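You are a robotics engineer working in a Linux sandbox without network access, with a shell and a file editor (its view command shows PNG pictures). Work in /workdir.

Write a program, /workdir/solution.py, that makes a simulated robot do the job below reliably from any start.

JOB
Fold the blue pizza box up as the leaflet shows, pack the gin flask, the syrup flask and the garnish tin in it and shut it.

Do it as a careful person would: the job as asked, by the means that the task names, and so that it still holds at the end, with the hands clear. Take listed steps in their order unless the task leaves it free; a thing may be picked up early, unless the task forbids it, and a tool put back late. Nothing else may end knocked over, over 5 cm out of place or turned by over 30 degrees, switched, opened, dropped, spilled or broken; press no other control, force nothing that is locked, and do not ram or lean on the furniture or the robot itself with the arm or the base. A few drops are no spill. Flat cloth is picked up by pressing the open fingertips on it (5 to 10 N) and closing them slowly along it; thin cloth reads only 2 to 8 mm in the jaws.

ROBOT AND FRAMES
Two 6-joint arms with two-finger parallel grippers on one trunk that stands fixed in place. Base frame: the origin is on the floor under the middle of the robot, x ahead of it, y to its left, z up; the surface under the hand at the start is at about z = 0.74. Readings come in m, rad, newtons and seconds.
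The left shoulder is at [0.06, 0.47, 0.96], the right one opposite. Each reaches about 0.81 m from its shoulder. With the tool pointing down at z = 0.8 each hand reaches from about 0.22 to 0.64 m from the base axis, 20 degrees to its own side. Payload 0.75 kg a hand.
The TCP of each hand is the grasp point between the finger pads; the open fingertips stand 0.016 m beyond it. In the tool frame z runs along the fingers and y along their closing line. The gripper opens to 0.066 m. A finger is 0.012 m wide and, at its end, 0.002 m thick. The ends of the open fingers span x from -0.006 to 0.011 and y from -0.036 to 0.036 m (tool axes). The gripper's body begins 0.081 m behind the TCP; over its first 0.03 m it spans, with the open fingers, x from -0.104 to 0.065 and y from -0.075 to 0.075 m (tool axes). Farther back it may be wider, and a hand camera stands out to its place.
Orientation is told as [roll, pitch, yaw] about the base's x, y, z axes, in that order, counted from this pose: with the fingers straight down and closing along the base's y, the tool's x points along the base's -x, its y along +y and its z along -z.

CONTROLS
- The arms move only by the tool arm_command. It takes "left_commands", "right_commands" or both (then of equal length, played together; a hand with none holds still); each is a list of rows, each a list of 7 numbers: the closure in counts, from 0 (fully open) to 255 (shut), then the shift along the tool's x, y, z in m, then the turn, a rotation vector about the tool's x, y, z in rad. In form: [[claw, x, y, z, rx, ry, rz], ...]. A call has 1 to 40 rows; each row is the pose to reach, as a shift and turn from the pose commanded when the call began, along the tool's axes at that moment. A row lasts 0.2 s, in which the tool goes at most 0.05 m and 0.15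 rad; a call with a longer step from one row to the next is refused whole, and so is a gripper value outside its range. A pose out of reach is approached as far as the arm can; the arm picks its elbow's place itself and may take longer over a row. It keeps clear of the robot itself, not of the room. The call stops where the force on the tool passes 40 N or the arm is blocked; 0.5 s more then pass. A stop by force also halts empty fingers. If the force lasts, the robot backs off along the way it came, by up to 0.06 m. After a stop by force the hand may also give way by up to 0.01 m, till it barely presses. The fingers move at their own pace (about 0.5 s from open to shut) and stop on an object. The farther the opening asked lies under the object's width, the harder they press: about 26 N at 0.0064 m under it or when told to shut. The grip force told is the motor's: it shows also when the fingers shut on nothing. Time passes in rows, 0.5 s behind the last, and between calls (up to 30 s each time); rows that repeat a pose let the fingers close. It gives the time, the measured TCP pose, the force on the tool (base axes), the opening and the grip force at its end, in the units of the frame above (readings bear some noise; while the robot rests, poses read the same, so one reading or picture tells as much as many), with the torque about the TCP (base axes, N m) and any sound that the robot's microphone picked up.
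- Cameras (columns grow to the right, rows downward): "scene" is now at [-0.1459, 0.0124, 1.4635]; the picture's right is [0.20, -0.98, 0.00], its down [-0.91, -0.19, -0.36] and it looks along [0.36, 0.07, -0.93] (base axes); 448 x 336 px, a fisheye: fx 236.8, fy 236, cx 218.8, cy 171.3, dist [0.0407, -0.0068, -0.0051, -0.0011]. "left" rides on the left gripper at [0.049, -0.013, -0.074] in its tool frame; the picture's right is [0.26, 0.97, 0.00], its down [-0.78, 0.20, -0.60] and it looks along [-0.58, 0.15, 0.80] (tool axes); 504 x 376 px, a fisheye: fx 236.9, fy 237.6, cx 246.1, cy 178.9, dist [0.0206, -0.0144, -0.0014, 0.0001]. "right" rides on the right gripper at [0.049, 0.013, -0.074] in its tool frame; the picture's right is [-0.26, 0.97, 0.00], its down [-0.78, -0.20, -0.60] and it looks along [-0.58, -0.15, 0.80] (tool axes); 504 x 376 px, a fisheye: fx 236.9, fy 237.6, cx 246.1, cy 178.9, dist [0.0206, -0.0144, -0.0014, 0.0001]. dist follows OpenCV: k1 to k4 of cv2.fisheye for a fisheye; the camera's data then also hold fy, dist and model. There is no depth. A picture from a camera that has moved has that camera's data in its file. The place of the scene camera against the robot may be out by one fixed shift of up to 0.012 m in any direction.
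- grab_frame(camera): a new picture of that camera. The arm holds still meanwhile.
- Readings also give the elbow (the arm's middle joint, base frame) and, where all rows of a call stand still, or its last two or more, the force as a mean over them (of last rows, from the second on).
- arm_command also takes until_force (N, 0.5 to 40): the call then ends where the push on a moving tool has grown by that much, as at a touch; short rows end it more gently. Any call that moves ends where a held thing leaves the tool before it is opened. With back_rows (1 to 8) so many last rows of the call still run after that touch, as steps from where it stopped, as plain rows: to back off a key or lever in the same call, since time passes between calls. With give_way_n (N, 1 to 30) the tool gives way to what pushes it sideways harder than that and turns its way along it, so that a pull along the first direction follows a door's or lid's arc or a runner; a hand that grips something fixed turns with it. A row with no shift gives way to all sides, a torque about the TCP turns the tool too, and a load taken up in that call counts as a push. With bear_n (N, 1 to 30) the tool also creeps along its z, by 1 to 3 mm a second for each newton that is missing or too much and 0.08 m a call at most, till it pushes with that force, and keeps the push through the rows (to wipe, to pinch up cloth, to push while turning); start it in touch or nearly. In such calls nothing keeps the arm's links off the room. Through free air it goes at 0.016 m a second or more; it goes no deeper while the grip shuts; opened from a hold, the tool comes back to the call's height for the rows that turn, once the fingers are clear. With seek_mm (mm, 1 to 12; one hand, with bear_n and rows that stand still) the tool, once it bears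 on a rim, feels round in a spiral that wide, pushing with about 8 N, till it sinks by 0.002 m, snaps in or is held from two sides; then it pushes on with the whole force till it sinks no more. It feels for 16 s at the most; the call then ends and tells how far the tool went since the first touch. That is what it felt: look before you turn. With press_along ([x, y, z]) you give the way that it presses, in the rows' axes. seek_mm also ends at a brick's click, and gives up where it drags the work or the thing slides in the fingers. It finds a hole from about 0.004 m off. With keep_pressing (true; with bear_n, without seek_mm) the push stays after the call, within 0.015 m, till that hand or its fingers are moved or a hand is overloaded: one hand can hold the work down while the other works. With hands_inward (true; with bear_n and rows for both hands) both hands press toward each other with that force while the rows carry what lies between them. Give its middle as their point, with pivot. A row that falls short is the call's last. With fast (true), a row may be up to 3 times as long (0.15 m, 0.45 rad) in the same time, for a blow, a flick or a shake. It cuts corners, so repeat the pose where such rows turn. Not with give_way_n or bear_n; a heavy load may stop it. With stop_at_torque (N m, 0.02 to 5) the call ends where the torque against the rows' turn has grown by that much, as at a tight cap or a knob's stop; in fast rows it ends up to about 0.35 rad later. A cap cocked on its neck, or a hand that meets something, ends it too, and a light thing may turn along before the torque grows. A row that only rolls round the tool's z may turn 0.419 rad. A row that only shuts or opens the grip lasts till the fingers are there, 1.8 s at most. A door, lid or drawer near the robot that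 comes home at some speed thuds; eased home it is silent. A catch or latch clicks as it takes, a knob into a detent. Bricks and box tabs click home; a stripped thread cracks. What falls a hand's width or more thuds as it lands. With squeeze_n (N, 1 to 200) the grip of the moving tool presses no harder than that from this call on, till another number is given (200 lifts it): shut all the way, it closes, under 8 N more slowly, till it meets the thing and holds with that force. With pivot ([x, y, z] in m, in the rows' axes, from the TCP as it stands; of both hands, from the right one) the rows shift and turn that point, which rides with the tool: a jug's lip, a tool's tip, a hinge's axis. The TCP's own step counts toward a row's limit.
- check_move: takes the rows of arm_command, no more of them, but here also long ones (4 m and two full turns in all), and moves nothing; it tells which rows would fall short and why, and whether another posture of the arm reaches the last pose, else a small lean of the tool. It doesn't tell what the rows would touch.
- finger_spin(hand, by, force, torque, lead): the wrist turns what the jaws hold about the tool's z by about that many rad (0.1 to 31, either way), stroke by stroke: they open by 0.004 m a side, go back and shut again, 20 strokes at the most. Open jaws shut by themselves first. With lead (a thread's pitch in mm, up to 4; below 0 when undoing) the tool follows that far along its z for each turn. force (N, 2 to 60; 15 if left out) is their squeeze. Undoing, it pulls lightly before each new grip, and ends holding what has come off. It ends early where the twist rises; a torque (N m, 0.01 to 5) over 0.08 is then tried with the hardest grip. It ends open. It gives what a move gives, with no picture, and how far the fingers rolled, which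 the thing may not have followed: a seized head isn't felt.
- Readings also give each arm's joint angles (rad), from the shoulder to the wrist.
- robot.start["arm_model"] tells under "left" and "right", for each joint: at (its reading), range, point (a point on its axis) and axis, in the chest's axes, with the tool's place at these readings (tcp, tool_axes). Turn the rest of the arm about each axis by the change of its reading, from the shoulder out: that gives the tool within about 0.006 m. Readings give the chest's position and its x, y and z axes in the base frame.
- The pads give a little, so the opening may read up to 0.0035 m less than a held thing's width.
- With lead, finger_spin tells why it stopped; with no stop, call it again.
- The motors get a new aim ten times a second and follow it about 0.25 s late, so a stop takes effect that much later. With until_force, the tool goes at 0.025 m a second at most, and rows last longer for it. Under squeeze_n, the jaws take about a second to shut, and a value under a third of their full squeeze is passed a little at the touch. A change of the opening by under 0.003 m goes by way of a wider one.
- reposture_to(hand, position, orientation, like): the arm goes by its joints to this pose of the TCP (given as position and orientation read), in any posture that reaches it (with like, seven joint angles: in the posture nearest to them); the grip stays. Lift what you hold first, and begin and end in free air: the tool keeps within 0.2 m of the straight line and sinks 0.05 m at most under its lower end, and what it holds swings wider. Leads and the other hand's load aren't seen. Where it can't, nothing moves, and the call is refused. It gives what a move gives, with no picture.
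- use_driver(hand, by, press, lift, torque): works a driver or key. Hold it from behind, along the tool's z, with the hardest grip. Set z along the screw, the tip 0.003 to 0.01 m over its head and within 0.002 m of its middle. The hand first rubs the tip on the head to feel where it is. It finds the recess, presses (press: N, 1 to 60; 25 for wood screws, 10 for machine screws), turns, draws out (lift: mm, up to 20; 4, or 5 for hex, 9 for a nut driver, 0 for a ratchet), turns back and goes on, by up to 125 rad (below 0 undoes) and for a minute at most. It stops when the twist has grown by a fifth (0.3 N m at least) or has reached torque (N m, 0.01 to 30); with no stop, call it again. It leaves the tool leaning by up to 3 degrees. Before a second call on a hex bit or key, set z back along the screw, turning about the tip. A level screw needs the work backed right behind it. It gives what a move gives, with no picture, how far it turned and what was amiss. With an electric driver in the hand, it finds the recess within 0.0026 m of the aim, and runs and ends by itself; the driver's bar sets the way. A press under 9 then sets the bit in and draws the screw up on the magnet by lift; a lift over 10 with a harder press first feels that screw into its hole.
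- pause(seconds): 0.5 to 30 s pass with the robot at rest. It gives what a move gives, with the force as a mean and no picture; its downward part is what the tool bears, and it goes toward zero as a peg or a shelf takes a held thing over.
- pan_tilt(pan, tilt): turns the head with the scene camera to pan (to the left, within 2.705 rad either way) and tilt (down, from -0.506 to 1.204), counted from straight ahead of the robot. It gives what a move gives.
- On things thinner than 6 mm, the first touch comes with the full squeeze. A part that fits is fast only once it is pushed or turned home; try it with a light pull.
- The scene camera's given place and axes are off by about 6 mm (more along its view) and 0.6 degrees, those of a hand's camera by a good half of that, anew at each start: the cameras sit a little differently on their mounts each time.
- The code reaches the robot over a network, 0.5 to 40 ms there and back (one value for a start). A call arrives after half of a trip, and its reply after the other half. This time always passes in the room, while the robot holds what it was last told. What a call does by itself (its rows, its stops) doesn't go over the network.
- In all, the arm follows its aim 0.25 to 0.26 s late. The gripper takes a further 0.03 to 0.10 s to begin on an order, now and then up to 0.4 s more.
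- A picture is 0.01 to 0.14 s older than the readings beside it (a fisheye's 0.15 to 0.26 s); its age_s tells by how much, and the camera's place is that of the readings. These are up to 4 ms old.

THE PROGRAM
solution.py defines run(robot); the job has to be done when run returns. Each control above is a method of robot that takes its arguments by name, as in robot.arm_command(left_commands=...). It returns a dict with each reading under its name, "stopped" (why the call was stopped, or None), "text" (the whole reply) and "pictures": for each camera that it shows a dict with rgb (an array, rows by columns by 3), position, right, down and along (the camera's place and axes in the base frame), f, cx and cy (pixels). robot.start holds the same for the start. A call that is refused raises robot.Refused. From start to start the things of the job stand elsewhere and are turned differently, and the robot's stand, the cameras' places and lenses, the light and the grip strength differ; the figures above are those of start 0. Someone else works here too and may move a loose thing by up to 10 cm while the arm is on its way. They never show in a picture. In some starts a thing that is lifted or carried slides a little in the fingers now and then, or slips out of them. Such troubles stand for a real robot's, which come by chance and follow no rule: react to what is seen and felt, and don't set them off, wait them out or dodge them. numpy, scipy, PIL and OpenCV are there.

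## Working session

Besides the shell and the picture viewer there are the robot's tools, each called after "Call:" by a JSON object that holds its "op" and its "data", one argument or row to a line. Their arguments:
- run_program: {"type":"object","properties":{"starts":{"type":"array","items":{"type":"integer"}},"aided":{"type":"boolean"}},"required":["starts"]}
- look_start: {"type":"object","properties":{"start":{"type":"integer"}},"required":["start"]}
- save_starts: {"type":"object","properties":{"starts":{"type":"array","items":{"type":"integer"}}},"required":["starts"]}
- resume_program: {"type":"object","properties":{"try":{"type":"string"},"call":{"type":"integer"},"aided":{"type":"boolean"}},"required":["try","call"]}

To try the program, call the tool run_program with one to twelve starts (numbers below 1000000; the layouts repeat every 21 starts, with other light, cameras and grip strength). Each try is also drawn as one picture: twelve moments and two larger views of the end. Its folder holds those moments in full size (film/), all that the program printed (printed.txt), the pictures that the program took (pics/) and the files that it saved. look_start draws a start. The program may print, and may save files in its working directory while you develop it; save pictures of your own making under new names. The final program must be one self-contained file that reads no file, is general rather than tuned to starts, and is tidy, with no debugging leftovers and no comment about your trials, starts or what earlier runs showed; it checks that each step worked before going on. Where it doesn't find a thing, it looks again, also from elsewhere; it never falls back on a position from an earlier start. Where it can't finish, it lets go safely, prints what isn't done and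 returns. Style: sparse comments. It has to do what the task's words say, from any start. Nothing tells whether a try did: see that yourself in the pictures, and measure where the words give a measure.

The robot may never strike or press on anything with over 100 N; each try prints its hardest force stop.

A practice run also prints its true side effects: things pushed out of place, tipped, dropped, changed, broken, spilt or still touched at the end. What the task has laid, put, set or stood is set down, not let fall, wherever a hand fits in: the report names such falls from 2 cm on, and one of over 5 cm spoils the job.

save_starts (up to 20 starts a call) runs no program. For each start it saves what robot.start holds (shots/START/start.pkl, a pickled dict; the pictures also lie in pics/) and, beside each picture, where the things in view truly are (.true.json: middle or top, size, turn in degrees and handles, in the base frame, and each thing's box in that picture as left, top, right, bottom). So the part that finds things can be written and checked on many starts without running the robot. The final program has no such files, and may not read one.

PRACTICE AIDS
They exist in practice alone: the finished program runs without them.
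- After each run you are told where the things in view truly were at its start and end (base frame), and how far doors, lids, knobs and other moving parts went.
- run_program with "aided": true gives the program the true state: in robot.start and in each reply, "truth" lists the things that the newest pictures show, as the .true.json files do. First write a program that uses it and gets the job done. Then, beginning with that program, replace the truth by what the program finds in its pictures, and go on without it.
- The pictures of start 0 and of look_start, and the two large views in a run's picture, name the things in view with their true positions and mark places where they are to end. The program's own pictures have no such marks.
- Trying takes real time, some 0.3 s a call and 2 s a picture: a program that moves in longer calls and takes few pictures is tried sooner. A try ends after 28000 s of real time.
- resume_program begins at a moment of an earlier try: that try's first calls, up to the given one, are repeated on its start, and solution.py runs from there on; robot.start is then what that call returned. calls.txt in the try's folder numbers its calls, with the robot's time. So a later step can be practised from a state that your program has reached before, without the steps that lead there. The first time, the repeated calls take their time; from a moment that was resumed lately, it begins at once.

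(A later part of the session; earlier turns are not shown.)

```bash
cd /workdir && cat fold.py
```

```text
FLAT, NEAR_PLACE, EAR_PLACE, FRONT_PLACE, LID_PLACE = (0.36, -0.14, -5), (0.415, -0.115, -8), (0.36, -0.125, 0), (0.36, -0.108, 3), (0.36, -0.035, 0)


def station(place):
    return planar(place[0], place[1], D(place[2]))


def is_at(g, place, within=0.015, turned=7):
    d, a = apart(g.B, station(place))
    return d < within and a < D(turned)


def leaning(g, a, x, y, lean):
    v = apply(np.linalg.inv(g.B), shoulder(a.h))[:2] - np.array([x, y]) / 1000
    return aim(math.degrees(math.atan2(v[1], v[0])) - math.copysign(72, lean), 0, lean)


def press(g, a, x, y, R, force=20, opening=OPEN, z=3):
    a.finger(0)
    a.go(g.B @ hand([x, y, z + 37], R), OPEN, 0.04)
    B = g.look(a, needed=False)
    a.move(B @ hand([x, y, z + 17], R), opening=opening)
    a.settle(B @ hand([x, y, z + 9], R), 0.004)
    a.move(B @ hand([x, y, z - 2], R), step=0.004)
    a.move(a.want, push=(0, 0, -force))
    a.rest()


def touch(g, a, goal, wanted):
    """Where and how the hand best presses on the blank, near y = wanted, to slide it to the goal."""
    H = cv2.dilate(g.room, np.ones((9, 9)))

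    def cost(way):
        ends = [B @ hand([*way[:2], 0], way[2]) for B in (g.B, goal)]
        free = all(clearance(H, up(0.008) @ T, OPEN) > 0 and g.table[spots(apply(T, [[0, 0.04, 0], [0, -0.04, 0]]))].all() for T in ends)
        return sum(effort(a.h, T) for T in ends) + abs(way[1] - wanted) / 100 + abs(way[0]) / 100 if free else math.inf

    if a is g.right:
        ways = itertools.product((-45, 0, 45), (-240, -180, -120, -70, -30), (aim(0), aim(180)))
    else:
        ways = [(x, y, leaning(g, a, x, y, lean)) for x, y, lean in itertools.product((-45, 0, 45), (60, 120, 175), (20, 30, 38))]
    best = min(ways, key=cost)
    return best if cost(best) < math.inf else None


def drag(g):
    """Slides the flat blank to its working place under the pressed fingertips; it takes both hands to turn it."""
    turn = apart(g.B, station(FLAT))[1]
    goal = blend(g.B, station(FLAT), min(1, D(45) / max(turn, 1e-6)))
    touches = {g.right: touch(g, g.right, goal, -240), g.left: touch(g, g.left, goal, 175)}
    if turn < D(4) or not all(touches.values()):
        goal = pose(station(FLAT)[:3, 3], g.B[:3, :3])
        touches = {g.right: touch(g, g.right, goal, -70)}
    if not all(touches.values()):
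        raise Failed('the blank is out of reach')
    for a, way in touches.items():
        press(g, a, *way, 13)
    legs = {}
    for a in touches:
        way = [blend(g.B, goal, k / 6) @ np.linalg.inv(g.B) @ a.want for k in range(1, 7)]
        ahead = (way[-1] - a.want)[:3, 3]
        legs[a] = way, 7 * ahead / (np.linalg.norm(ahead) + 0.005) - [0, 0, 13]
    together(legs, 0.006)
    g.B = goal
    for a in touches:
        a.rise()
    g.park()
    g.watch(0.25)


def take_wall(g, y):
    a = g.right
    H = lambda z: hand([91.5 + 24 * cos(g.angles[FAR]), y, z], aim(0))
    a.finger(0)
    a.go(g.B @ H(72), 0.04)
    B = g.look(a)
    a.move(B @ H(24), step=0.01)
    a.pinch()
    return a.want


def slide(g, a, place):
    """Moves the box, held by a wall, to the place."""
    M = station(place) @ np.linalg.inv(g.B)
    a.move(up(0.003) @ a.want, up(0.003) @ M @ a.want, M @ a.want, step=0.008, turn=0.04)
    g.B = station(place)


def bring(g, place):
    if not is_at(g, place, 0.012, 5):
        g.park(g.left)
        take_wall(g, -50)
        slide(g, g.right, place)
        g.right.jaws(0.03)
        g.right.rise(0.05)


def crack(g, part, place, then):
    """Starts a stiff crease: one hand pins the panel by its hinge while the other tips the base up by the far wall."""
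    a, pin = g.right, g.left
    g.park(pin)
    take_wall(g, -50 if part == NEAR else -60)
    slide(g, a, place)
    B, held = g.B, np.linalg.inv(g.B) @ a.want
    if part == NEAR:
        press(g, pin, -106, 20, aim(180, 0, -22), opening=0.004)
        turn, most, rest = lambda t: twist([0, 0, 0, 0, -D(t), 0], [-0.0915, 0, 0]), 42, 18
    else:
        press(g, pin, 0, 111, aim(180, 0, -25), opening=0.004)
        turn, most, rest = lambda t: twist([0, 0, 0, -D(t), 0, 0], [0, 0.0965, 0]), 36, 15
    tip = apply(held, a.spot)
    arc = lambda t: B @ hand(apply(turn(t), tip) * 1000, turn(t / 2 if part == NEAR else t * 0.3)[:3, :3] @ aim(0))
    g.expect({part: rest}, {part: 0}, doubt=5)
    a.move(*map(arc, range(6, most + 1, 6)), step=0.012)
    g.pause(6)
    a.move(*map(arc, range(most - 6, 17, -6)), step=0.012)
    pin.rise(0.07)
    g.park(pin)
    a.move(*map(arc, (12, 6, 0)), step=0.012)
    g.B = B
    if then != place:
        slide(g, a, then)
    a.jaws(0.03)
    a.rise(0.05)
    a.go(g.B @ (hand([-120, -20, 70], aim(180, 0, 0)) if part == NEAR else hand([0, 110, 110], aim(0, 0, -25))), OPEN)
    g.look(a)


def scoop(g, a, E):
    """Works a fingertip against the flat side's cut edge and lifts it by friction, feeling for a slip."""
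    H = lambda t, lean, out, dz: B @ E @ hand([51.3 * cos(t) + out, 0, 51.3 * sin(t) + dz + 3 * sin(lean)], aim(0, -lean), 30)
    F = lambda inward, lift: (B @ E)[:3, :3] @ [-inward, 0, lift]
    for _ in range(4):
        B = g.B
        a.go(H(0, 2, 8, 30), 0.06, 0.03)
        a.settle(H(0, 2, 7, 12))
        B = g.look(a)
        if g.angles[FAR] > 8:
            return None
        a.move(H(0, 2, 5, 4), H(0, 2, 5, -2), step=0.004, push=[F(0, 0), F(0, -4)])
        B = B @ up(a.tip(B)[2] / 1000)
        for k in range(2):
            a.move(H(0, 2 + 2 * k, -1, -1), step=0.003, push=F(11, -5))
            a.move(H(0, 20, -1, -1), turn=0.04, push=F(11, -6))
            a.move(H(0, 20, 3, -1), H(0, 4 + 3 * k, 4, -1), step=0.003, turn=0.05, push=F(-2, -4))
        a.move(H(0, 7, -1, -1), step=0.003, push=F(12, -5))
        more = 2
        for t, lean, deep, push, lift in (2, 12, 0, 10, 0), (6, 18, 0, 10, 1), (12, 20, 0, 10, 2), (20, 20, 0, 10, 1), (32, 18, 1, 9, 0), (45, 12, 3, 7, 0):
            a.move(H(t, lean, -1, -deep), push=F(push + more, lift), step=0.003, turn=0.05)
            felt = 2 * a.squeeze()
            if felt < 0.15 * push:
                break
            more = np.clip(more + 0.8 * (push - felt), -3, 8) if push > 9 else more / 2
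        else:
            a.move(H(60, 8, -1, -4), H(75, 4, 0, -10), push=[F(7, 0), F(5, 0)], step=0.004)
            return B
        a.rise(0.01)
        g.expect({FAR: 0}, {FAR: max(0, t / 2 - 5)}, doubt=4)
    raise Failed('the side slips off the fingertip')


def fold_side(g, s):
    a, pin, part = g.right, g.left, ('side', s)
    if s < 0:
        bring(g, NEAR_PLACE)
    a.go(g.B @ hand([110 * s, -80, 80], aim(90 - 90 * s)), OPEN)
    press(g, pin, *((-45, 0, leaning(g, pin, -45, 0, -35)) if s > 0 else (10, 15, aim(198, 0, -33))))
    E = pose([0.0915 * s, -0.02, 0], Rz(D(90 - 90 * s)))
    H = lambda t, lean, out, dz: B @ E @ hand([51.3 * cos(t) + out, 0, 51.3 * sin(t) + dz], aim(0, -lean), 30)
    F = lambda inward, lift: (B @ E)[:3, :3] @ [-inward, 0, lift]
    a.finger(30)
    B = scoop(g, a, E) if s > 0 and g.angles[part] <= 8 else None
    if B is None:
        B = g.B
        a.go(H(g.angles[part], 5, 8, 20), 0.06)
        B, t0 = g.look(a), g.angles[part]
        deep = min(12, 51.3 * sin(t0) - 1)
        a.move(H(t0, 5, 8, -deep), H(t0, 8, -1, -deep), push=[F(0, 0), F(3, 0)], step=0.005)
        a.move(*[H(t, 8 if t < 65 else 4, -1, -10) for t in np.linspace(t0, max(t0, 75), 6)[1:]], push=F(4, 0.5), step=0.004)
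    g.expect({part: 92}, {part: 70}, {part: 40}, {part: 10})
    for e in 1, -1:
        g.angles['ear', s, e], g.doubt['ear', s, e] = -28, 14
    r = lambda t: 36 + max(0, t - 100) / 9
    arc = lambda t: B @ E @ hand([r(t) * cos(t) + 1.5 * sin(t), -25 * s, r(t) * sin(t) + 1.5 - 1.5 * cos(t)], aim(0, 0, 6 - 6 * s), 14)
    a.move(arc(90), opening=0.028, push=F(5, 0), step=0.005)
    a.finger(14)
    way = np.linspace(90, 155, 7)[1:]
    a.move(*map(arc, way), push=[F(5 * sin(t), 5 * cos(t)) for t in way], step=0.006)
    g.expect({part: 135})
    B, t = g.look(a, needed=False), 155
    g.expect({part: 92}, {part: 70}, {part: 40}, {part: 10})
    for _ in range(8):
        x, _, z = a.tip(B @ E)
        reached = math.degrees(math.atan2(z - 1.5, x) + math.asin(1.5 / math.hypot(x, z - 1.5)))
        if reached > 154.5:
            break
        t += min(6, 157.5 - reached)
        a.move(arc(t), push=F(5 * sin(t), 5 * cos(t)), step=0.002, hold=3)
    a.force = a.force / 2
    a.rest()
    g.pause(12)
    a.move(*[up(-0.003 * (t < 125)) @ arc(t) for t in np.linspace(150, 80, 6)[1:]], step=0.008)
    a.rise(0.045)
    pin.rise()
    g.park(pin)
    a.go(g.B @ hand([70 * s, -20, 90], aim(90 - 90 * s)), OPEN)
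    g.look(a)


EARS = [('ear', s, e) for e in (1, -1) for s in (1, -1)]


def fold_ears(g):
    a = g.right
    bring(g, EAR_PLACE)
    press(g, g.left, 0, 180, aim(180, 0, -30), 8)
    a.finger(0)
    for part in EARS:
        _, s, e = part
        if g.angles[part] > 75:
            continue
        lean = lambda t: -14 * np.clip(1 - t / 70, 0, 1) * (s > 0 < e)
        P = lambda t, z=34: B @ pose([0.0915 * s, 0.0932 * e, 0], Rz(D(t * s * e))) @ hand([0, 30 * e, z], aim(0 if s * e > 0 else 180, 0, lean(t)))
        B = g.B
        a.go(P(max(-25, g.angles[part]), 68), 0.05)
        B, t0 = g.look(a), max(-30, g.angles[part] + 6)
        a.move(P(t0, 68), P(t0), step=0.01)
        a.pinch()
        g.expect({part: 85}, {part: 45}, {part: t0})
        a.move(*map(P, np.linspace(t0, 146, 12)[1:]), turn=0.09)
        g.pause(10)
        a.move(*map(P, np.linspace(146, 90, 5)), turn=0.12)
        a.jaws(0.02)
        a.move(P(90, 68), P(90, 85), opening=[None, OPEN], step=0.015)
        g.look(a, needed=False)
    g.left.rise()


def raise_front(g):
    a, E = g.left, pose([-0.015, 0.0965, 0], Rz(D(90)))
    H = lambda t, lean, out, dz, y=30: B @ E @ hand([105.5 * cos(t) + out, 0, 105.5 * sin(t) + dz], aim(0, -lean), y)
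    F = lambda inward, lift: (B @ E)[:3, :3] @ [-inward, 0, lift]
    B = g.B
    a.finger(30)
    a.go(H(g.angles['front'], 20, 12, 20), 0.06)
    B, t0 = g.look(a), g.angles['front']
    deep = min(16, 105.5 * sin(t0) - 2)
    g.expect({'front': 44}, {'front': t0}, doubt=6)
    a.move(H(t0, 20, 16, -deep), H(t0, 24, -6, -deep), step=0.008)
    a.move(*[H(t, 32 - t / 2.5, -6, -16) for t in np.linspace(t0, 50, 5)[1:]], push=F(1, 1), step=0.006)
    a.move(H(60, 8, -3, -16), H(72, 8, 0, -16), H(85, 8, 1, -16, 22), H(95, 8, 1, -16, 14), opening=[0.06, 0.06, 0.044, 0.028], push=F(3, 0), step=0.006)
    g.pause(8)
    a.move(*[H(t, 8, 2, -14, 14) for t in (80, 65, 50, 40)], H(40, 8, 10, 35, 14), step=0.012)


ROLLED = {'front': 90, 'top': 81, 'inner': 98}


def roll_front(g):
    """Raises the front wall and rolls the inner wall over the ears till its tabs click into the base."""
    a, pin, E = g.left, g.right, pose([-0.02, 0, 0], Rz(D(90)))
    bring(g, FRONT_PLACE)
    press(g, pin, -10, -20, aim(0, 0, -33))
    if g.angles['front'] < 33:
        raise_front(g)

    def H(front, top, inner=0, out=0, dz=0):
        way = max(front + top + inner, 102)
        y, z = apply(panel_frames({'front': front, 'top': top, 'inner': inner})['inner'], [0, 0.202, 0])[1:] * 1000
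        return B @ E @ hand([y - 28 * cos(way) + out, 0, z - 28 * sin(way) + dz], aim(0, -20, 10), -36)

    def squeeze(y, z, lean, less=None, **kw):
        width = (98 - y) / cos(lean)
        a.finger(-width / 2)
        a.move(B @ E @ hand([y - 3, 0, z], aim(0, -lean, 10), -width / 2), opening=None if less is None else (width - less) / 1000, **kw)

    F = lambda force, way: B[:3, :3] @ [0, -force * sin(way), force * cos(way)]
    B = g.B
    a.finger(-36)
    a.go(H(*map(g.angles.get, ROLLED), 12, 50), OPEN)
    B = g.look(a)
    f0, t0, i0 = map(g.angles.get, ROLLED)
    if f0 < 30:
        raise Failed('the front wall fell back')
    g.expect(ROLLED, {'front': 52, 'top': 57, 'inner': 34}, {'front': f0, 'top': t0, 'inner': i0}, doubt=6)
    a.move(H(f0, t0, i0, 12, 50), H(f0, t0, i0, 12), H(f0, t0, i0), step=0.008)
    a.move(*[H(f, t0, i0) for f in np.linspace(f0, 92, 5)[1:]], push=F(2, 90), step=0.008)
    way = [t for t in (12, 25, 40, 55, 70) if t > t0] + [90]
    a.move(*[H(92, t) for t in way], push=[F(8, 90 + t) for t in way], step=0.005)
    for y, z, lean in (60, 46, 20), (63, 34, 14), (67, 22, 7), (71, 14, 0):
        squeeze(y, z, lean, 0, push=(0, 0, -11), step=0.003)
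    for _ in range(5):
        if a.tip(B)[2] < 9.5:
            break
        z -= min(4, a.tip(B)[2] - 7.5)
        squeeze(y, z, 0, push=(0, 0, -11), step=0.001, hold=1)
    z = a.tip(B)[2]
    for y, less in (77, 5), (83, 5), (89, 9):
        squeeze(y, z, 0, less, push=(0, 0, -5), step=0.003, hold=2)
    squeeze(y, z - 3, 0, push=(0, 0, -15), hold=1)
    squeeze(y, z - 3, -8, push=(0, 0, -15), turn=0.04)
    g.pause(3)
    a.move(B @ E @ hand([88, 0, 8], aim(0, 0, 10), -3.5), opening=0.03, hold=1)
    a.jaws(OPEN)
    a.rise(0.08)
    pin.rise(0.07)
    g.park(pin)
    a.go(g.B @ hand([0, 70, 90], aim(90, 0, 10)))
    g.look(a)
    g.angles.update({part: 88 for part in EARS if rolled(g)})


def rolled(g):
    return g.angles['front'] > 80 and g.angles['top'] + g.angles['inner'] > 160


def seat_tabs(g):
    """Presses the rolled wall down from above, and squeezes it if that does not click the tabs home."""
    a = g.left
    press(g, a, 0, 92, aim(180, 0, -15), 18, z=54)
    a.rise()
    for x in 45, -45:
        if g.clicks < 2:
            H = lambda z, lean=0: B @ hand([x, 92, z], aim(90, -lean, 10))
            B = g.B
            a.go(H(75), 0.05)
            B = g.look(a)
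            a.move(H(75), H(12), step=0.012)
            a.jaws(0.004, 4)
            a.move(H(10), H(10, -8), push=(0, 0, -15), turn=0.04)
            a.jaws(0.03)
            a.rise(0.07)
```

```bash
cd /workdir && cat lid.py items.py main.py
```

```text
def hold(g, place=LID_PLACE):
    """The left hand takes the tray by its front wall, if it has not, and keeps it at the place."""
    a = g.left
    if g.held is None:
        H = lambda z: hand([0, 93, z], aim(90, 0, 10))
        a.finger(0)
        a.go(g.B @ H(75), 0.045)
        B = g.look(a)
        a.move(B @ H(75), B @ H(24), step=0.012)
        a.pinch(0.005, 0.014)
        g.held = np.linalg.inv(g.B) @ a.want
    g.B = station(place)
    a.move(g.B @ g.held, step=0.008, turn=0.04)
    a.move(a.want, push=(0, 0, -4))
    a.rest()


def release(g):
    if g.held is not None:
        g.left.jaws(0.03)
        g.left.rise(0.06)
        g.held = None


def swung(yaw):
    """The lid's working place, turned about the middle of the front wall."""
    x, y, _ = LID_PLACE
    return x + 0.093 * sin(yaw), y + 0.093 * (1 - cos(yaw)), yaw


def fold_back(g):
    """The left hand tips the tray to lift the lid's end; the right forks the lid there and swings it up."""
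    a, holder = g.right, g.left
    g.park(a)
    hold(g)
    B, flat = g.B, holder.want
    tipped = lambda t: B @ twist([0, 0, 0, -D(t), 0, 0], [0, 0.098, 0]) @ np.linalg.inv(B) @ flat
    arc = lambda t, r=196: B @ hand([0, -96.5 - r * cos(t), r * sin(t)], axes([0, sin(t - 14), cos(t - 14)], [0, cos(t - 14), -sin(t - 14)]), -33)
    a.finger(-33)
    a.go(pose([0, -0.11, 0.02]) @ arc(25), OPEN)
    more = max(0, 18 - 0.6 * g.angles['back'])
    holder.move(tipped(more / 2), tipped(more), turn=0.05)
    a.move(arc(25), step=0.015)
    holder.move(tipped(more / 2), tipped(-4), turn=0.05)
    holder.move(holder.want, push=(0, 0, -4))
    holder.rest()
    g.expect({'back': 35}, {'back': 15}, {'back': 0}, doubt=6)
    g.doubt['lid'] = 3
    a.move(*map(arc, (32, 40, 50, 60, 70, 80, 90, 97)), step=0.015)
    g.pause(8)
    a.move(*map(arc, (85, 70, 55, 38)), arc(38, 310), step=0.025)
    g.look(a, needed=False)
    g.watch()


def fold_wing(g, s):
    """Turns the wing in a loose fork, so that the lid is left free."""
    a, part = g.right, ('wing', s)
    hold(g, swung(-3 if s > 0 else 10))
    z = np.array([-s * sin(12), cos(12), 0])
    R = axes([0, 0, 1], z)
    P = lambda t, slack=0, out=0: B @ panel_frames({**g.angles, part: t})[part] @ hand([112 * s, -313, 1.5] + (20 - out) * z, R @ Rz(-s * D(slack)))
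    B, t0 = g.B, g.angles[part]
    a.finger(0)
    a.go(up(0.035) @ P(t0, 0, 60), 0.05)
    a.settle(up(0.035) @ P(t0, 0, 45))
    B, t0 = g.look(a), g.angles[part]
    a.move(P(t0, 0, 45), P(t0), step=0.012)
    a.jaws(0.009, 3)
    g.expect({part: 56}, {part: 28}, {part: t0})
    a.move(*[P(t, 21) for t in np.linspace(t0, 105, 9)], turn=0.08)
    g.pause(5)
    a.move(P(90, 21), P(75, 21), P(60, 5), turn=0.12)
    a.jaws(0.03)
    a.move(P(60, 0, 60), step=0.015)
    a.move(up(0.02) @ P(60, 0, 75), opening=OPEN)
    g.look(a)


def fold_flap(g):
    a = g.right
    hold(g)
    P = lambda t, out=0: B @ panel_frames({**g.angles, 'flap': t})['flap'] @ hand([0, -352 - out, 1.5], axes([0, 0, 1], [0, 1, 0]))
    B, t0 = g.B, g.angles['flap']
    a.finger(0)
    a.go(up(0.035) @ P(t0, 55), OPEN)
    a.settle(up(0.035) @ P(t0, 40))
    B, t0 = g.look(a), g.angles['flap']
    a.move(P(t0, 40), P(t0), step=0.012)
    a.pinch()
    g.expect({'flap': 72}, {'flap': 35}, {'flap': t0})
    a.move(*map(P, np.linspace(t0, 124, 11)[1:]), turn=0.08)
    g.pause(10)
    a.move(P(110), P(95), P(75), turn=0.12)
    a.jaws(0.03)
    a.move(P(75, 45), step=0.015)
    g.watch()


def flatten_flap(g):
    """Squeezes the flap flat onto the lid, so that it stays past the right angle and finds its own way in."""
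    a = g.right
    hold(g)
    lid = lambda: B @ panel_frames(g.angles)['lid']
    P = lambda s, z, width, tilt=0: lid() @ hand([0, -330.8 + s, z], axes([0, -sin(tilt), cos(tilt)], [0, cos(tilt), sin(tilt)]), -width / 2)
    B = g.B
    a.finger(-33)
    a.go(P(-50, -15, 66, 20), OPEN)
    a.settle(P(-30, -15, 66, 20))
    B = g.look(a, needed=False)
    a.finger(-22)
    a.move(P(-25, -12, 44, 20), opening=0.044, hold=2)
    a.settle(P(-10, -12, 44, 20), 0.003)
    g.expect({'flap': 104}, {'flap': 72})
    a.move(P(5, -12, 44, 20), P(18, -9, 40, 20), P(30, -2, 32, 15), P(42, 3, 26, 8), opening=[0.044, 0.04, 0.032, 0.026], step=0.004, push=lid()[:3, 1] * 4)
    a.finger(-5)
    a.move(P(48, 3, 18, 3), P(50, 3, 10), opening=[0.018, 0.008], step=0.003, hold=2)
    g.pause(10)
    a.finger(-33)
    a.move(P(50, -5, 66), opening=OPEN, step=0.008, hold=2)
    a.move(P(-30, -8, 66), P(-50, -8, 66), step=0.02)
    g.look(a, needed=False)


def lid_angles(t):
    bend = np.clip((t - 36) / 7, 0, 6)
    return {'back': min(90, t - bend), 'lid': max(bend, t - 90)}


def corner(t, x, s=1, off=0):
    """One finger behind the lid, opened by t in all, and the other outside its wing at x."""
    F = panel_frames(lid_angles(t))['lid']
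    e = np.interp(t, (36, 90, 120, 180), (5, 15, 32, 50)) if s > 0 else 92
    R = axes(F[:3, :3] @ [-60.2, 0, -27 * s], [0, cos(e), -sin(e)])
    return hand(apply(F, np.array([s * (x - 60), -267.6 + 20 * (s < 0), -off - 1]) / 1000) * 1000, R, 33 * s)


def opened(g):
    return g.angles['back'] + g.angles['lid']


def shut(g):
    """Swings the lid over, squeezes both wings in between the walls and presses the lid home."""
    a, b = g.right, g.left
    if not is_at(g, LID_PLACE, 0.012, 4):
        hold(g)
        release(g)
    stopper = lambda y, z: hand([25, y, z], axes([1, 0, 0], [0, -cos(40), -sin(40)]))
    b.finger(0)
    b.go(g.B @ stopper(150, 80), OPEN)
    b.settle(g.B @ stopper(125, 50))
    B = g.look(b)
    b.move(B @ stopper(108, 36), B @ stopper(99, 36), step=0.005)
    b.rest()
    t0 = opened(g)
    a.finger(33)
    a.go(pose([0, -0.1, 0.01]) @ g.B @ corner(t0, 116, off=15), OPEN)
    A = g.B
    a.move(A @ corner(t0, 116, off=15), step=0.015)
    g.expect(lid_angles(124), lid_angles(100), lid_angles(65), lid_angles(t0), doubt=5)
    a.move(*[A @ corner(t, 116) for t in np.linspace(t0 + 5, 128, 8)], step=0.015)
    g.pause(5)
    b.move(B @ stopper(115, 38), B @ stopper(140, 90), step=0.01)
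    b.finger(-33)
    T = up(0.08) @ g.B @ corner(124, 125, -1, 5)
    b.go(pose([0, 0.06, 0]) @ T)
    b.move(T)
    B, t0 = g.look(b), opened(g)
    if t0 < 112:
        raise Failed('the lid did not come over')
    A = A @ pose((corner(128, 116) - corner(t0, 116))[:3, 3] * [0, 1, 1])
    b.settle(up(0.02) @ B @ corner(t0, 125, -1))
    b.move(B @ corner(t0, 125, -1), step=0.008)

    def both(way, x, inward, on, step):
        F = lambda s: B[:3, :3] @ [-s * inward, on * cos(way[0]), -on * sin(way[0])]
        together({a: ([A @ corner(t, x) for t in way], F(1)), b: ([B @ corner(t, x, -1) for t in way], F(-1))}, step)

    both([t0], 104, 1, 0.5, 0.004)
    both([t0], 76, 10, 0.5, 0.004)
    both(np.linspace(t0, 143, 5)[1:], 76, 10, 2, 0.005)
    both([143], 104, 0, 0, 0.008)
    b.rise(0.08)
    g.expect({**lid_angles(143), ('wing', 1): 88, ('wing', -1): 88}, doubt=5)
    b.go(g.B @ hand([0, 170, 130], aim(0, 0, 20)))
    g.look(b, needed=False)
    a.move(*[A @ corner(t, 104) for t in (153, 160, 166, 171)], step=0.008, push=(0, 0, -4))
    a.move(A @ corner(176, 104), A @ corner(180, 108), push=(0, 0, -14), step=0.005)
    g.pause(10)
    a.rise(0.08)
    g.expect(lid_angles(179), lid_angles(165), lid_angles(145), doubt=5)
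    g.look(b)
    g.park()


WIDTH = {'garnish tin': 0.048, 'gin flask': 0.04, 'syrup flask': 0.04}


def grasps(name):
    """Ways to take the item, in its own frame, each with what it costs."""
    tin = 'tin' in name
    turns = [(t, 0) for t in range(0, 360, 15)] if tin else itertools.product((0, 180), (0, -12, 12, -24, 24))
    for (turn, skew), pitch, roll in itertools.product(turns, range(-40, 51, 10), (0, -12, 12)):
        G = hand([0, 0 if tin else -11, 8 + 3 * abs(sin(pitch)) + 30 * abs(sin(roll))], aim(turn + skew, roll, pitch))
        yield (pitch / 20) ** 2 + (roll / 5) ** 2 + (skew / 6) ** 2, G, not skew and not roll


def plan_carry(g, name, goals, arms, exact):
    """The cheapest hand, grasp and goal; goals are costs with poses."""
    H, best = cv2.dilate(g.heights(name), np.ones((3, 3))), (math.inf, None)

    def cost(a, T, opening):
        total = effort(a.h, T)
        if total < math.inf and effort(a.h, T @ up(-0.08)) < math.inf and min(clearance(H, T @ up(-d), opening) for d in (0, 0.02, 0.04, 0.08)) > 0:
            return total
        return math.inf

    picks = [(c + cost(a, g.items[name] @ G, OPEN), a, G) for c, G, square in grasps(name) for a in arms if square or not exact]
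    for c, a, G in sorted(picks, key=lambda p: p[0])[:80]:
        for more, goal in goals:
            if c + more < best[0]:
                best = min(best, (c + more + cost(a, goal @ G, WIDTH[name] + 0.006), (a, G, goal)), key=lambda b: b[0])
    return best[1]


def spot(g, a, name):
    """Finds the item again from the hand above it; tells whether it lay as was thought."""
    cam, was = a.camera(), g.items[name]
    found = find_items(cam, g.table & near(was[:3, 3], 0.14))
    if name not in found:
        raise Failed('the %s is not where it was' % name)
    T = pose(found[name][:3, 3], was[:3, :3] if 'tin' in name else found[name][:3, :3])
    g.items[name] = fit_item(cam, name, T)
    d, turn = apart(was, g.items[name])
    return d < 0.02 and turn < D(15)


def carry(g, name, goals, arms, into_box=False):
    """Takes the item to the best goal that a hand can serve; tells whether there was one."""
    for _ in range(3):
        way = plan_carry(g, name, goals, arms, into_box)
        if way is None:
            return False
        a, G, goal = way
        g.park(*{g.left, g.right} - {a})
        a.finger(0)
        a.go(g.items[name] @ G @ up(-0.08), OPEN)
        if spot(g, a, name):
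            break
    T, B = g.items[name] @ G, g.B
    a.settle(T @ up(-0.035))
    a.move(T, step=0.006)
    a.pinch(WIDTH[name] - 0.007, WIDTH[name] + 0.012)
    was = g.items.pop(name)
    try:
        a.rise(0.04)
        a.go(goal @ G @ up(-0.075 if into_box else -0.04), clear=0.07 if into_box else 0.04)
        if into_box and holds(a, name):
            goal = g.look(a, loaded=True) @ np.linalg.inv(B) @ goal
    except Failed:
        set_down(a, was @ G, name)
        raise
    set_down(a, goal @ G, name)
    g.items[name] = pose([*goal[:2, 3], TABLE], goal[:3, :3])
    spot(g, a, name)
    return True


def holds(a, name):
    return a.squeeze() > 10 and a.opening() > WIDTH[name] - 0.012


def set_down(a, T, name):
    if holds(a, name) and apart(a.want, T)[0] > 0.1:
        a.go(T @ up(-0.06), clear=0.07)
    if holds(a, name):
        a.settle(T @ up(-0.035), 0.0025)
    if not holds(a, name):
        raise Failed('the %s slipped from the fingers' % name)
    a.move(T, step=0.005, push=(0, 0, -4))
    a.jaws(WIDTH[name] + 0.006, 3)
    a.move(T @ up(-0.045), T @ up(-0.085), opening=[None, OPEN], step=0.012)


def workspace(g):
    """Where the box and the finger that lifts its front will pass."""
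    if g.angles['front'] > 80:
        return paint([P for B in (g.B, station(LID_PLACE)) for P in box_shapes(B, g.angles)], 0.012)
    folded = {FAR: 90, NEAR: 90}
    shapes = box_shapes(station(FRONT_PLACE), folded) + [footprint([(-35, 0), (5, 0), (5, 232), (-35, 232)], station(FRONT_PLACE))]
    if g.angles[NEAR] < 80:
        shapes += box_shapes(station(NEAR_PLACE), {FAR: 90})
    for k in np.linspace(0, 1, 9) if g.angles[FAR] < 80 else [0]:
        shapes += box_shapes(blend(g.B, station(FLAT), k), g.angles)
    return paint(shapes, 0.01)


def free_places(g, name, taken):
    """Poses on the table, clear of what is taken and of the other items, that the left hand reaches."""
    others = paint([footprint(ITEMS[k], T) for k, T in g.items.items() if k != name], 0.025)
    blocked = np.float32(taken | others | (cv2.erode(np.uint8(g.table), np.ones((7, 7))) == 0))
    reach = np.linalg.norm(GRID - shoulder('left')[:2], axis=2)
    cost = np.linalg.norm(GRID - g.items[name][:2, 3], axis=2) * 8 + (np.maximum(reach - 0.5, 0) / 0.06) ** 2
    out, here = [], planar(0.4, 0, 0)
    for turn in range(0, 360, 30):
        x, y = cells(here[:3, 3])
        shape = paint([footprint(ITEMS[name], planar(0.4, 0, D(turn)))])[y - 18:y + 19, x - 18:x + 19]
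        left = np.where((cv2.filter2D(blocked, -1, np.float32(shape)) < 0.5) & (GRID[..., 0] > 0.27) & (reach < 0.64), cost, math.inf)
        for _ in range(4):
            at = np.unravel_index(left.argmin(), left.shape)
            if left[at] < math.inf:
                out.append((left[at], planar(*GRID[at], D(turn))))
                left[near(GRID[at], 0.04)] = math.inf
    return sorted(out, key=lambda goal: goal[0])


def in_the_way(g):
    taken = workspace(g)
    return [name for name, T in sorted(g.items.items(), reverse=True)
            if (paint([footprint(ITEMS[name], T)]) & taken).sum() > 12 or np.linalg.norm((T[:3, 3] - shoulder('left'))[:2]) > 0.665]


def make_room(g):
    """Sets aside what lies in the box's way or beyond the left hand's reach."""
    for name in in_the_way(g):
        arms, box = (g.left, g.right), paint(box_shapes(g.B, g.angles), 0.015)
        for taken in workspace(g), box, workspace(g):
            if name in in_the_way(g):
                carry(g, name, free_places(g, name, taken), arms)
    g.park()


def berths(g, name):
    if 'tin' in name:
        return [(0, g.B @ pose([0, -0.053, CARD], Rz(D(turn)))) for turn in range(0, 360, 15)]
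    others = [apply(np.linalg.inv(g.B), T[:3, 3])[0] for k, T in g.items.items() if 'flask' in k and k != name and inside(g, k)]
    return [(cost + (x < 0), g.B @ pose([x, y, CARD], Rz(D(turn))))
            for x in (0.031, -0.031) if all(x * other < 0 for other in others) for cost, y, turn in ((0, 0.015, 180), (1.5, 0.021, 0))]


def inside(g, name):
    if name not in g.items:
        return False
    x, y, _ = footprint(ITEMS[name], np.linalg.inv(g.B) @ g.items[name]).T
    return np.abs(x).max() < 0.08 and -0.088 < y.min() and y.max() < 0.074


def pack(g, name):
    release(g)
    g.park(g.right)
    if name not in g.items:
        g.survey()
    if name not in g.items:
        raise Failed('the %s is not to be seen' % name)
    if carry(g, name, berths(g, name), [g.left], True) or inside(g, name):
        g.laid.add(name)
    else:
        carry(g, name, free_places(g, name, paint(box_shapes(g.B, g.angles), 0.035)), (g.left, g.right))


def past(part, least):
    return lambda g: g.angles[part] >= least


def roomy(step):
    """The step, after a look that nothing has come into the box's way."""
    def both(g):
        g.survey()
        make_room(g)
        step(g)
    return both


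STEPS = [
    ('find the blank', lambda g: g.table is not None, find_things),
    ('lay the blank ready', lambda g: is_at(g, FLAT, 0.02, 8), lambda g: (make_room(g), drag(g))),
    ('fold up the far side', past(FAR, 87), lambda g: (make_room(g), fold_side(g, 1))),
    ('crease the near side', past(NEAR, 10), roomy(lambda g: crack(g, NEAR, NEAR_PLACE, NEAR_PLACE))),
    ('fold up the near side', past(NEAR, 87), lambda g: fold_side(g, -1)),
    ('turn the ears in', lambda g: min(map(g.angles.get, EARS)) > 75, fold_ears),
    ('crease the front wall', past('front', 9), roomy(lambda g: crack(g, 'front', EAR_PLACE, FRONT_PLACE))),
    ('roll the front wall over', rolled, roll_front),
    ('click the tabs home', lambda g: g.clicks >= 2, seat_tabs),
    ('fold up the back wall', past('back', 25), fold_back),
    ('fold the far wing', past(('wing', 1), 44), lambda g: fold_wing(g, 1)),
    ('fold the near wing', past(('wing', -1), 44), lambda g: fold_wing(g, -1)),
    ('fold the flap', past('flap', 55), fold_flap),
    ('set the flap', past('flap', 94), flatten_flap),
    *[('pack the ' + name, lambda g, name=name: name in g.laid and inside(g, name), lambda g, name=name: pack(g, name)) for name in ITEMS],
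    ('shut the lid', lambda g: opened(g) > 172, shut),
]


def attempt(g, done, step):
    """Tries the step till it is seen done, starting afresh from a new look after each mishap."""
    trouble = None
    for _ in range(5):
        try:
            if trouble:
                g.let_go()
                if g.table is not None:
                    g.options.reverse()
                    g.angles.update(g.options[0])
                    g.survey()
                trouble = None
            if not done(g):
                step(g)
            if done(g):
                return None
        except (Failed, g.robot.Refused) as error:
            trouble = str(error)
    return trouble or 'it does not stay as it should'


def run(robot):
    g = Job(robot)
    for k, (_, done, step) in enumerate(STEPS):
        trouble = attempt(g, done, step)
        if trouble:
            with contextlib.suppress(Failed, robot.Refused):
                g.let_go()
            print('Not done: %s (%s).' % (', '.join(what for what, _, _ in STEPS[k:]), trouble))
            return
    print('The box is folded, packed and shut.')
```

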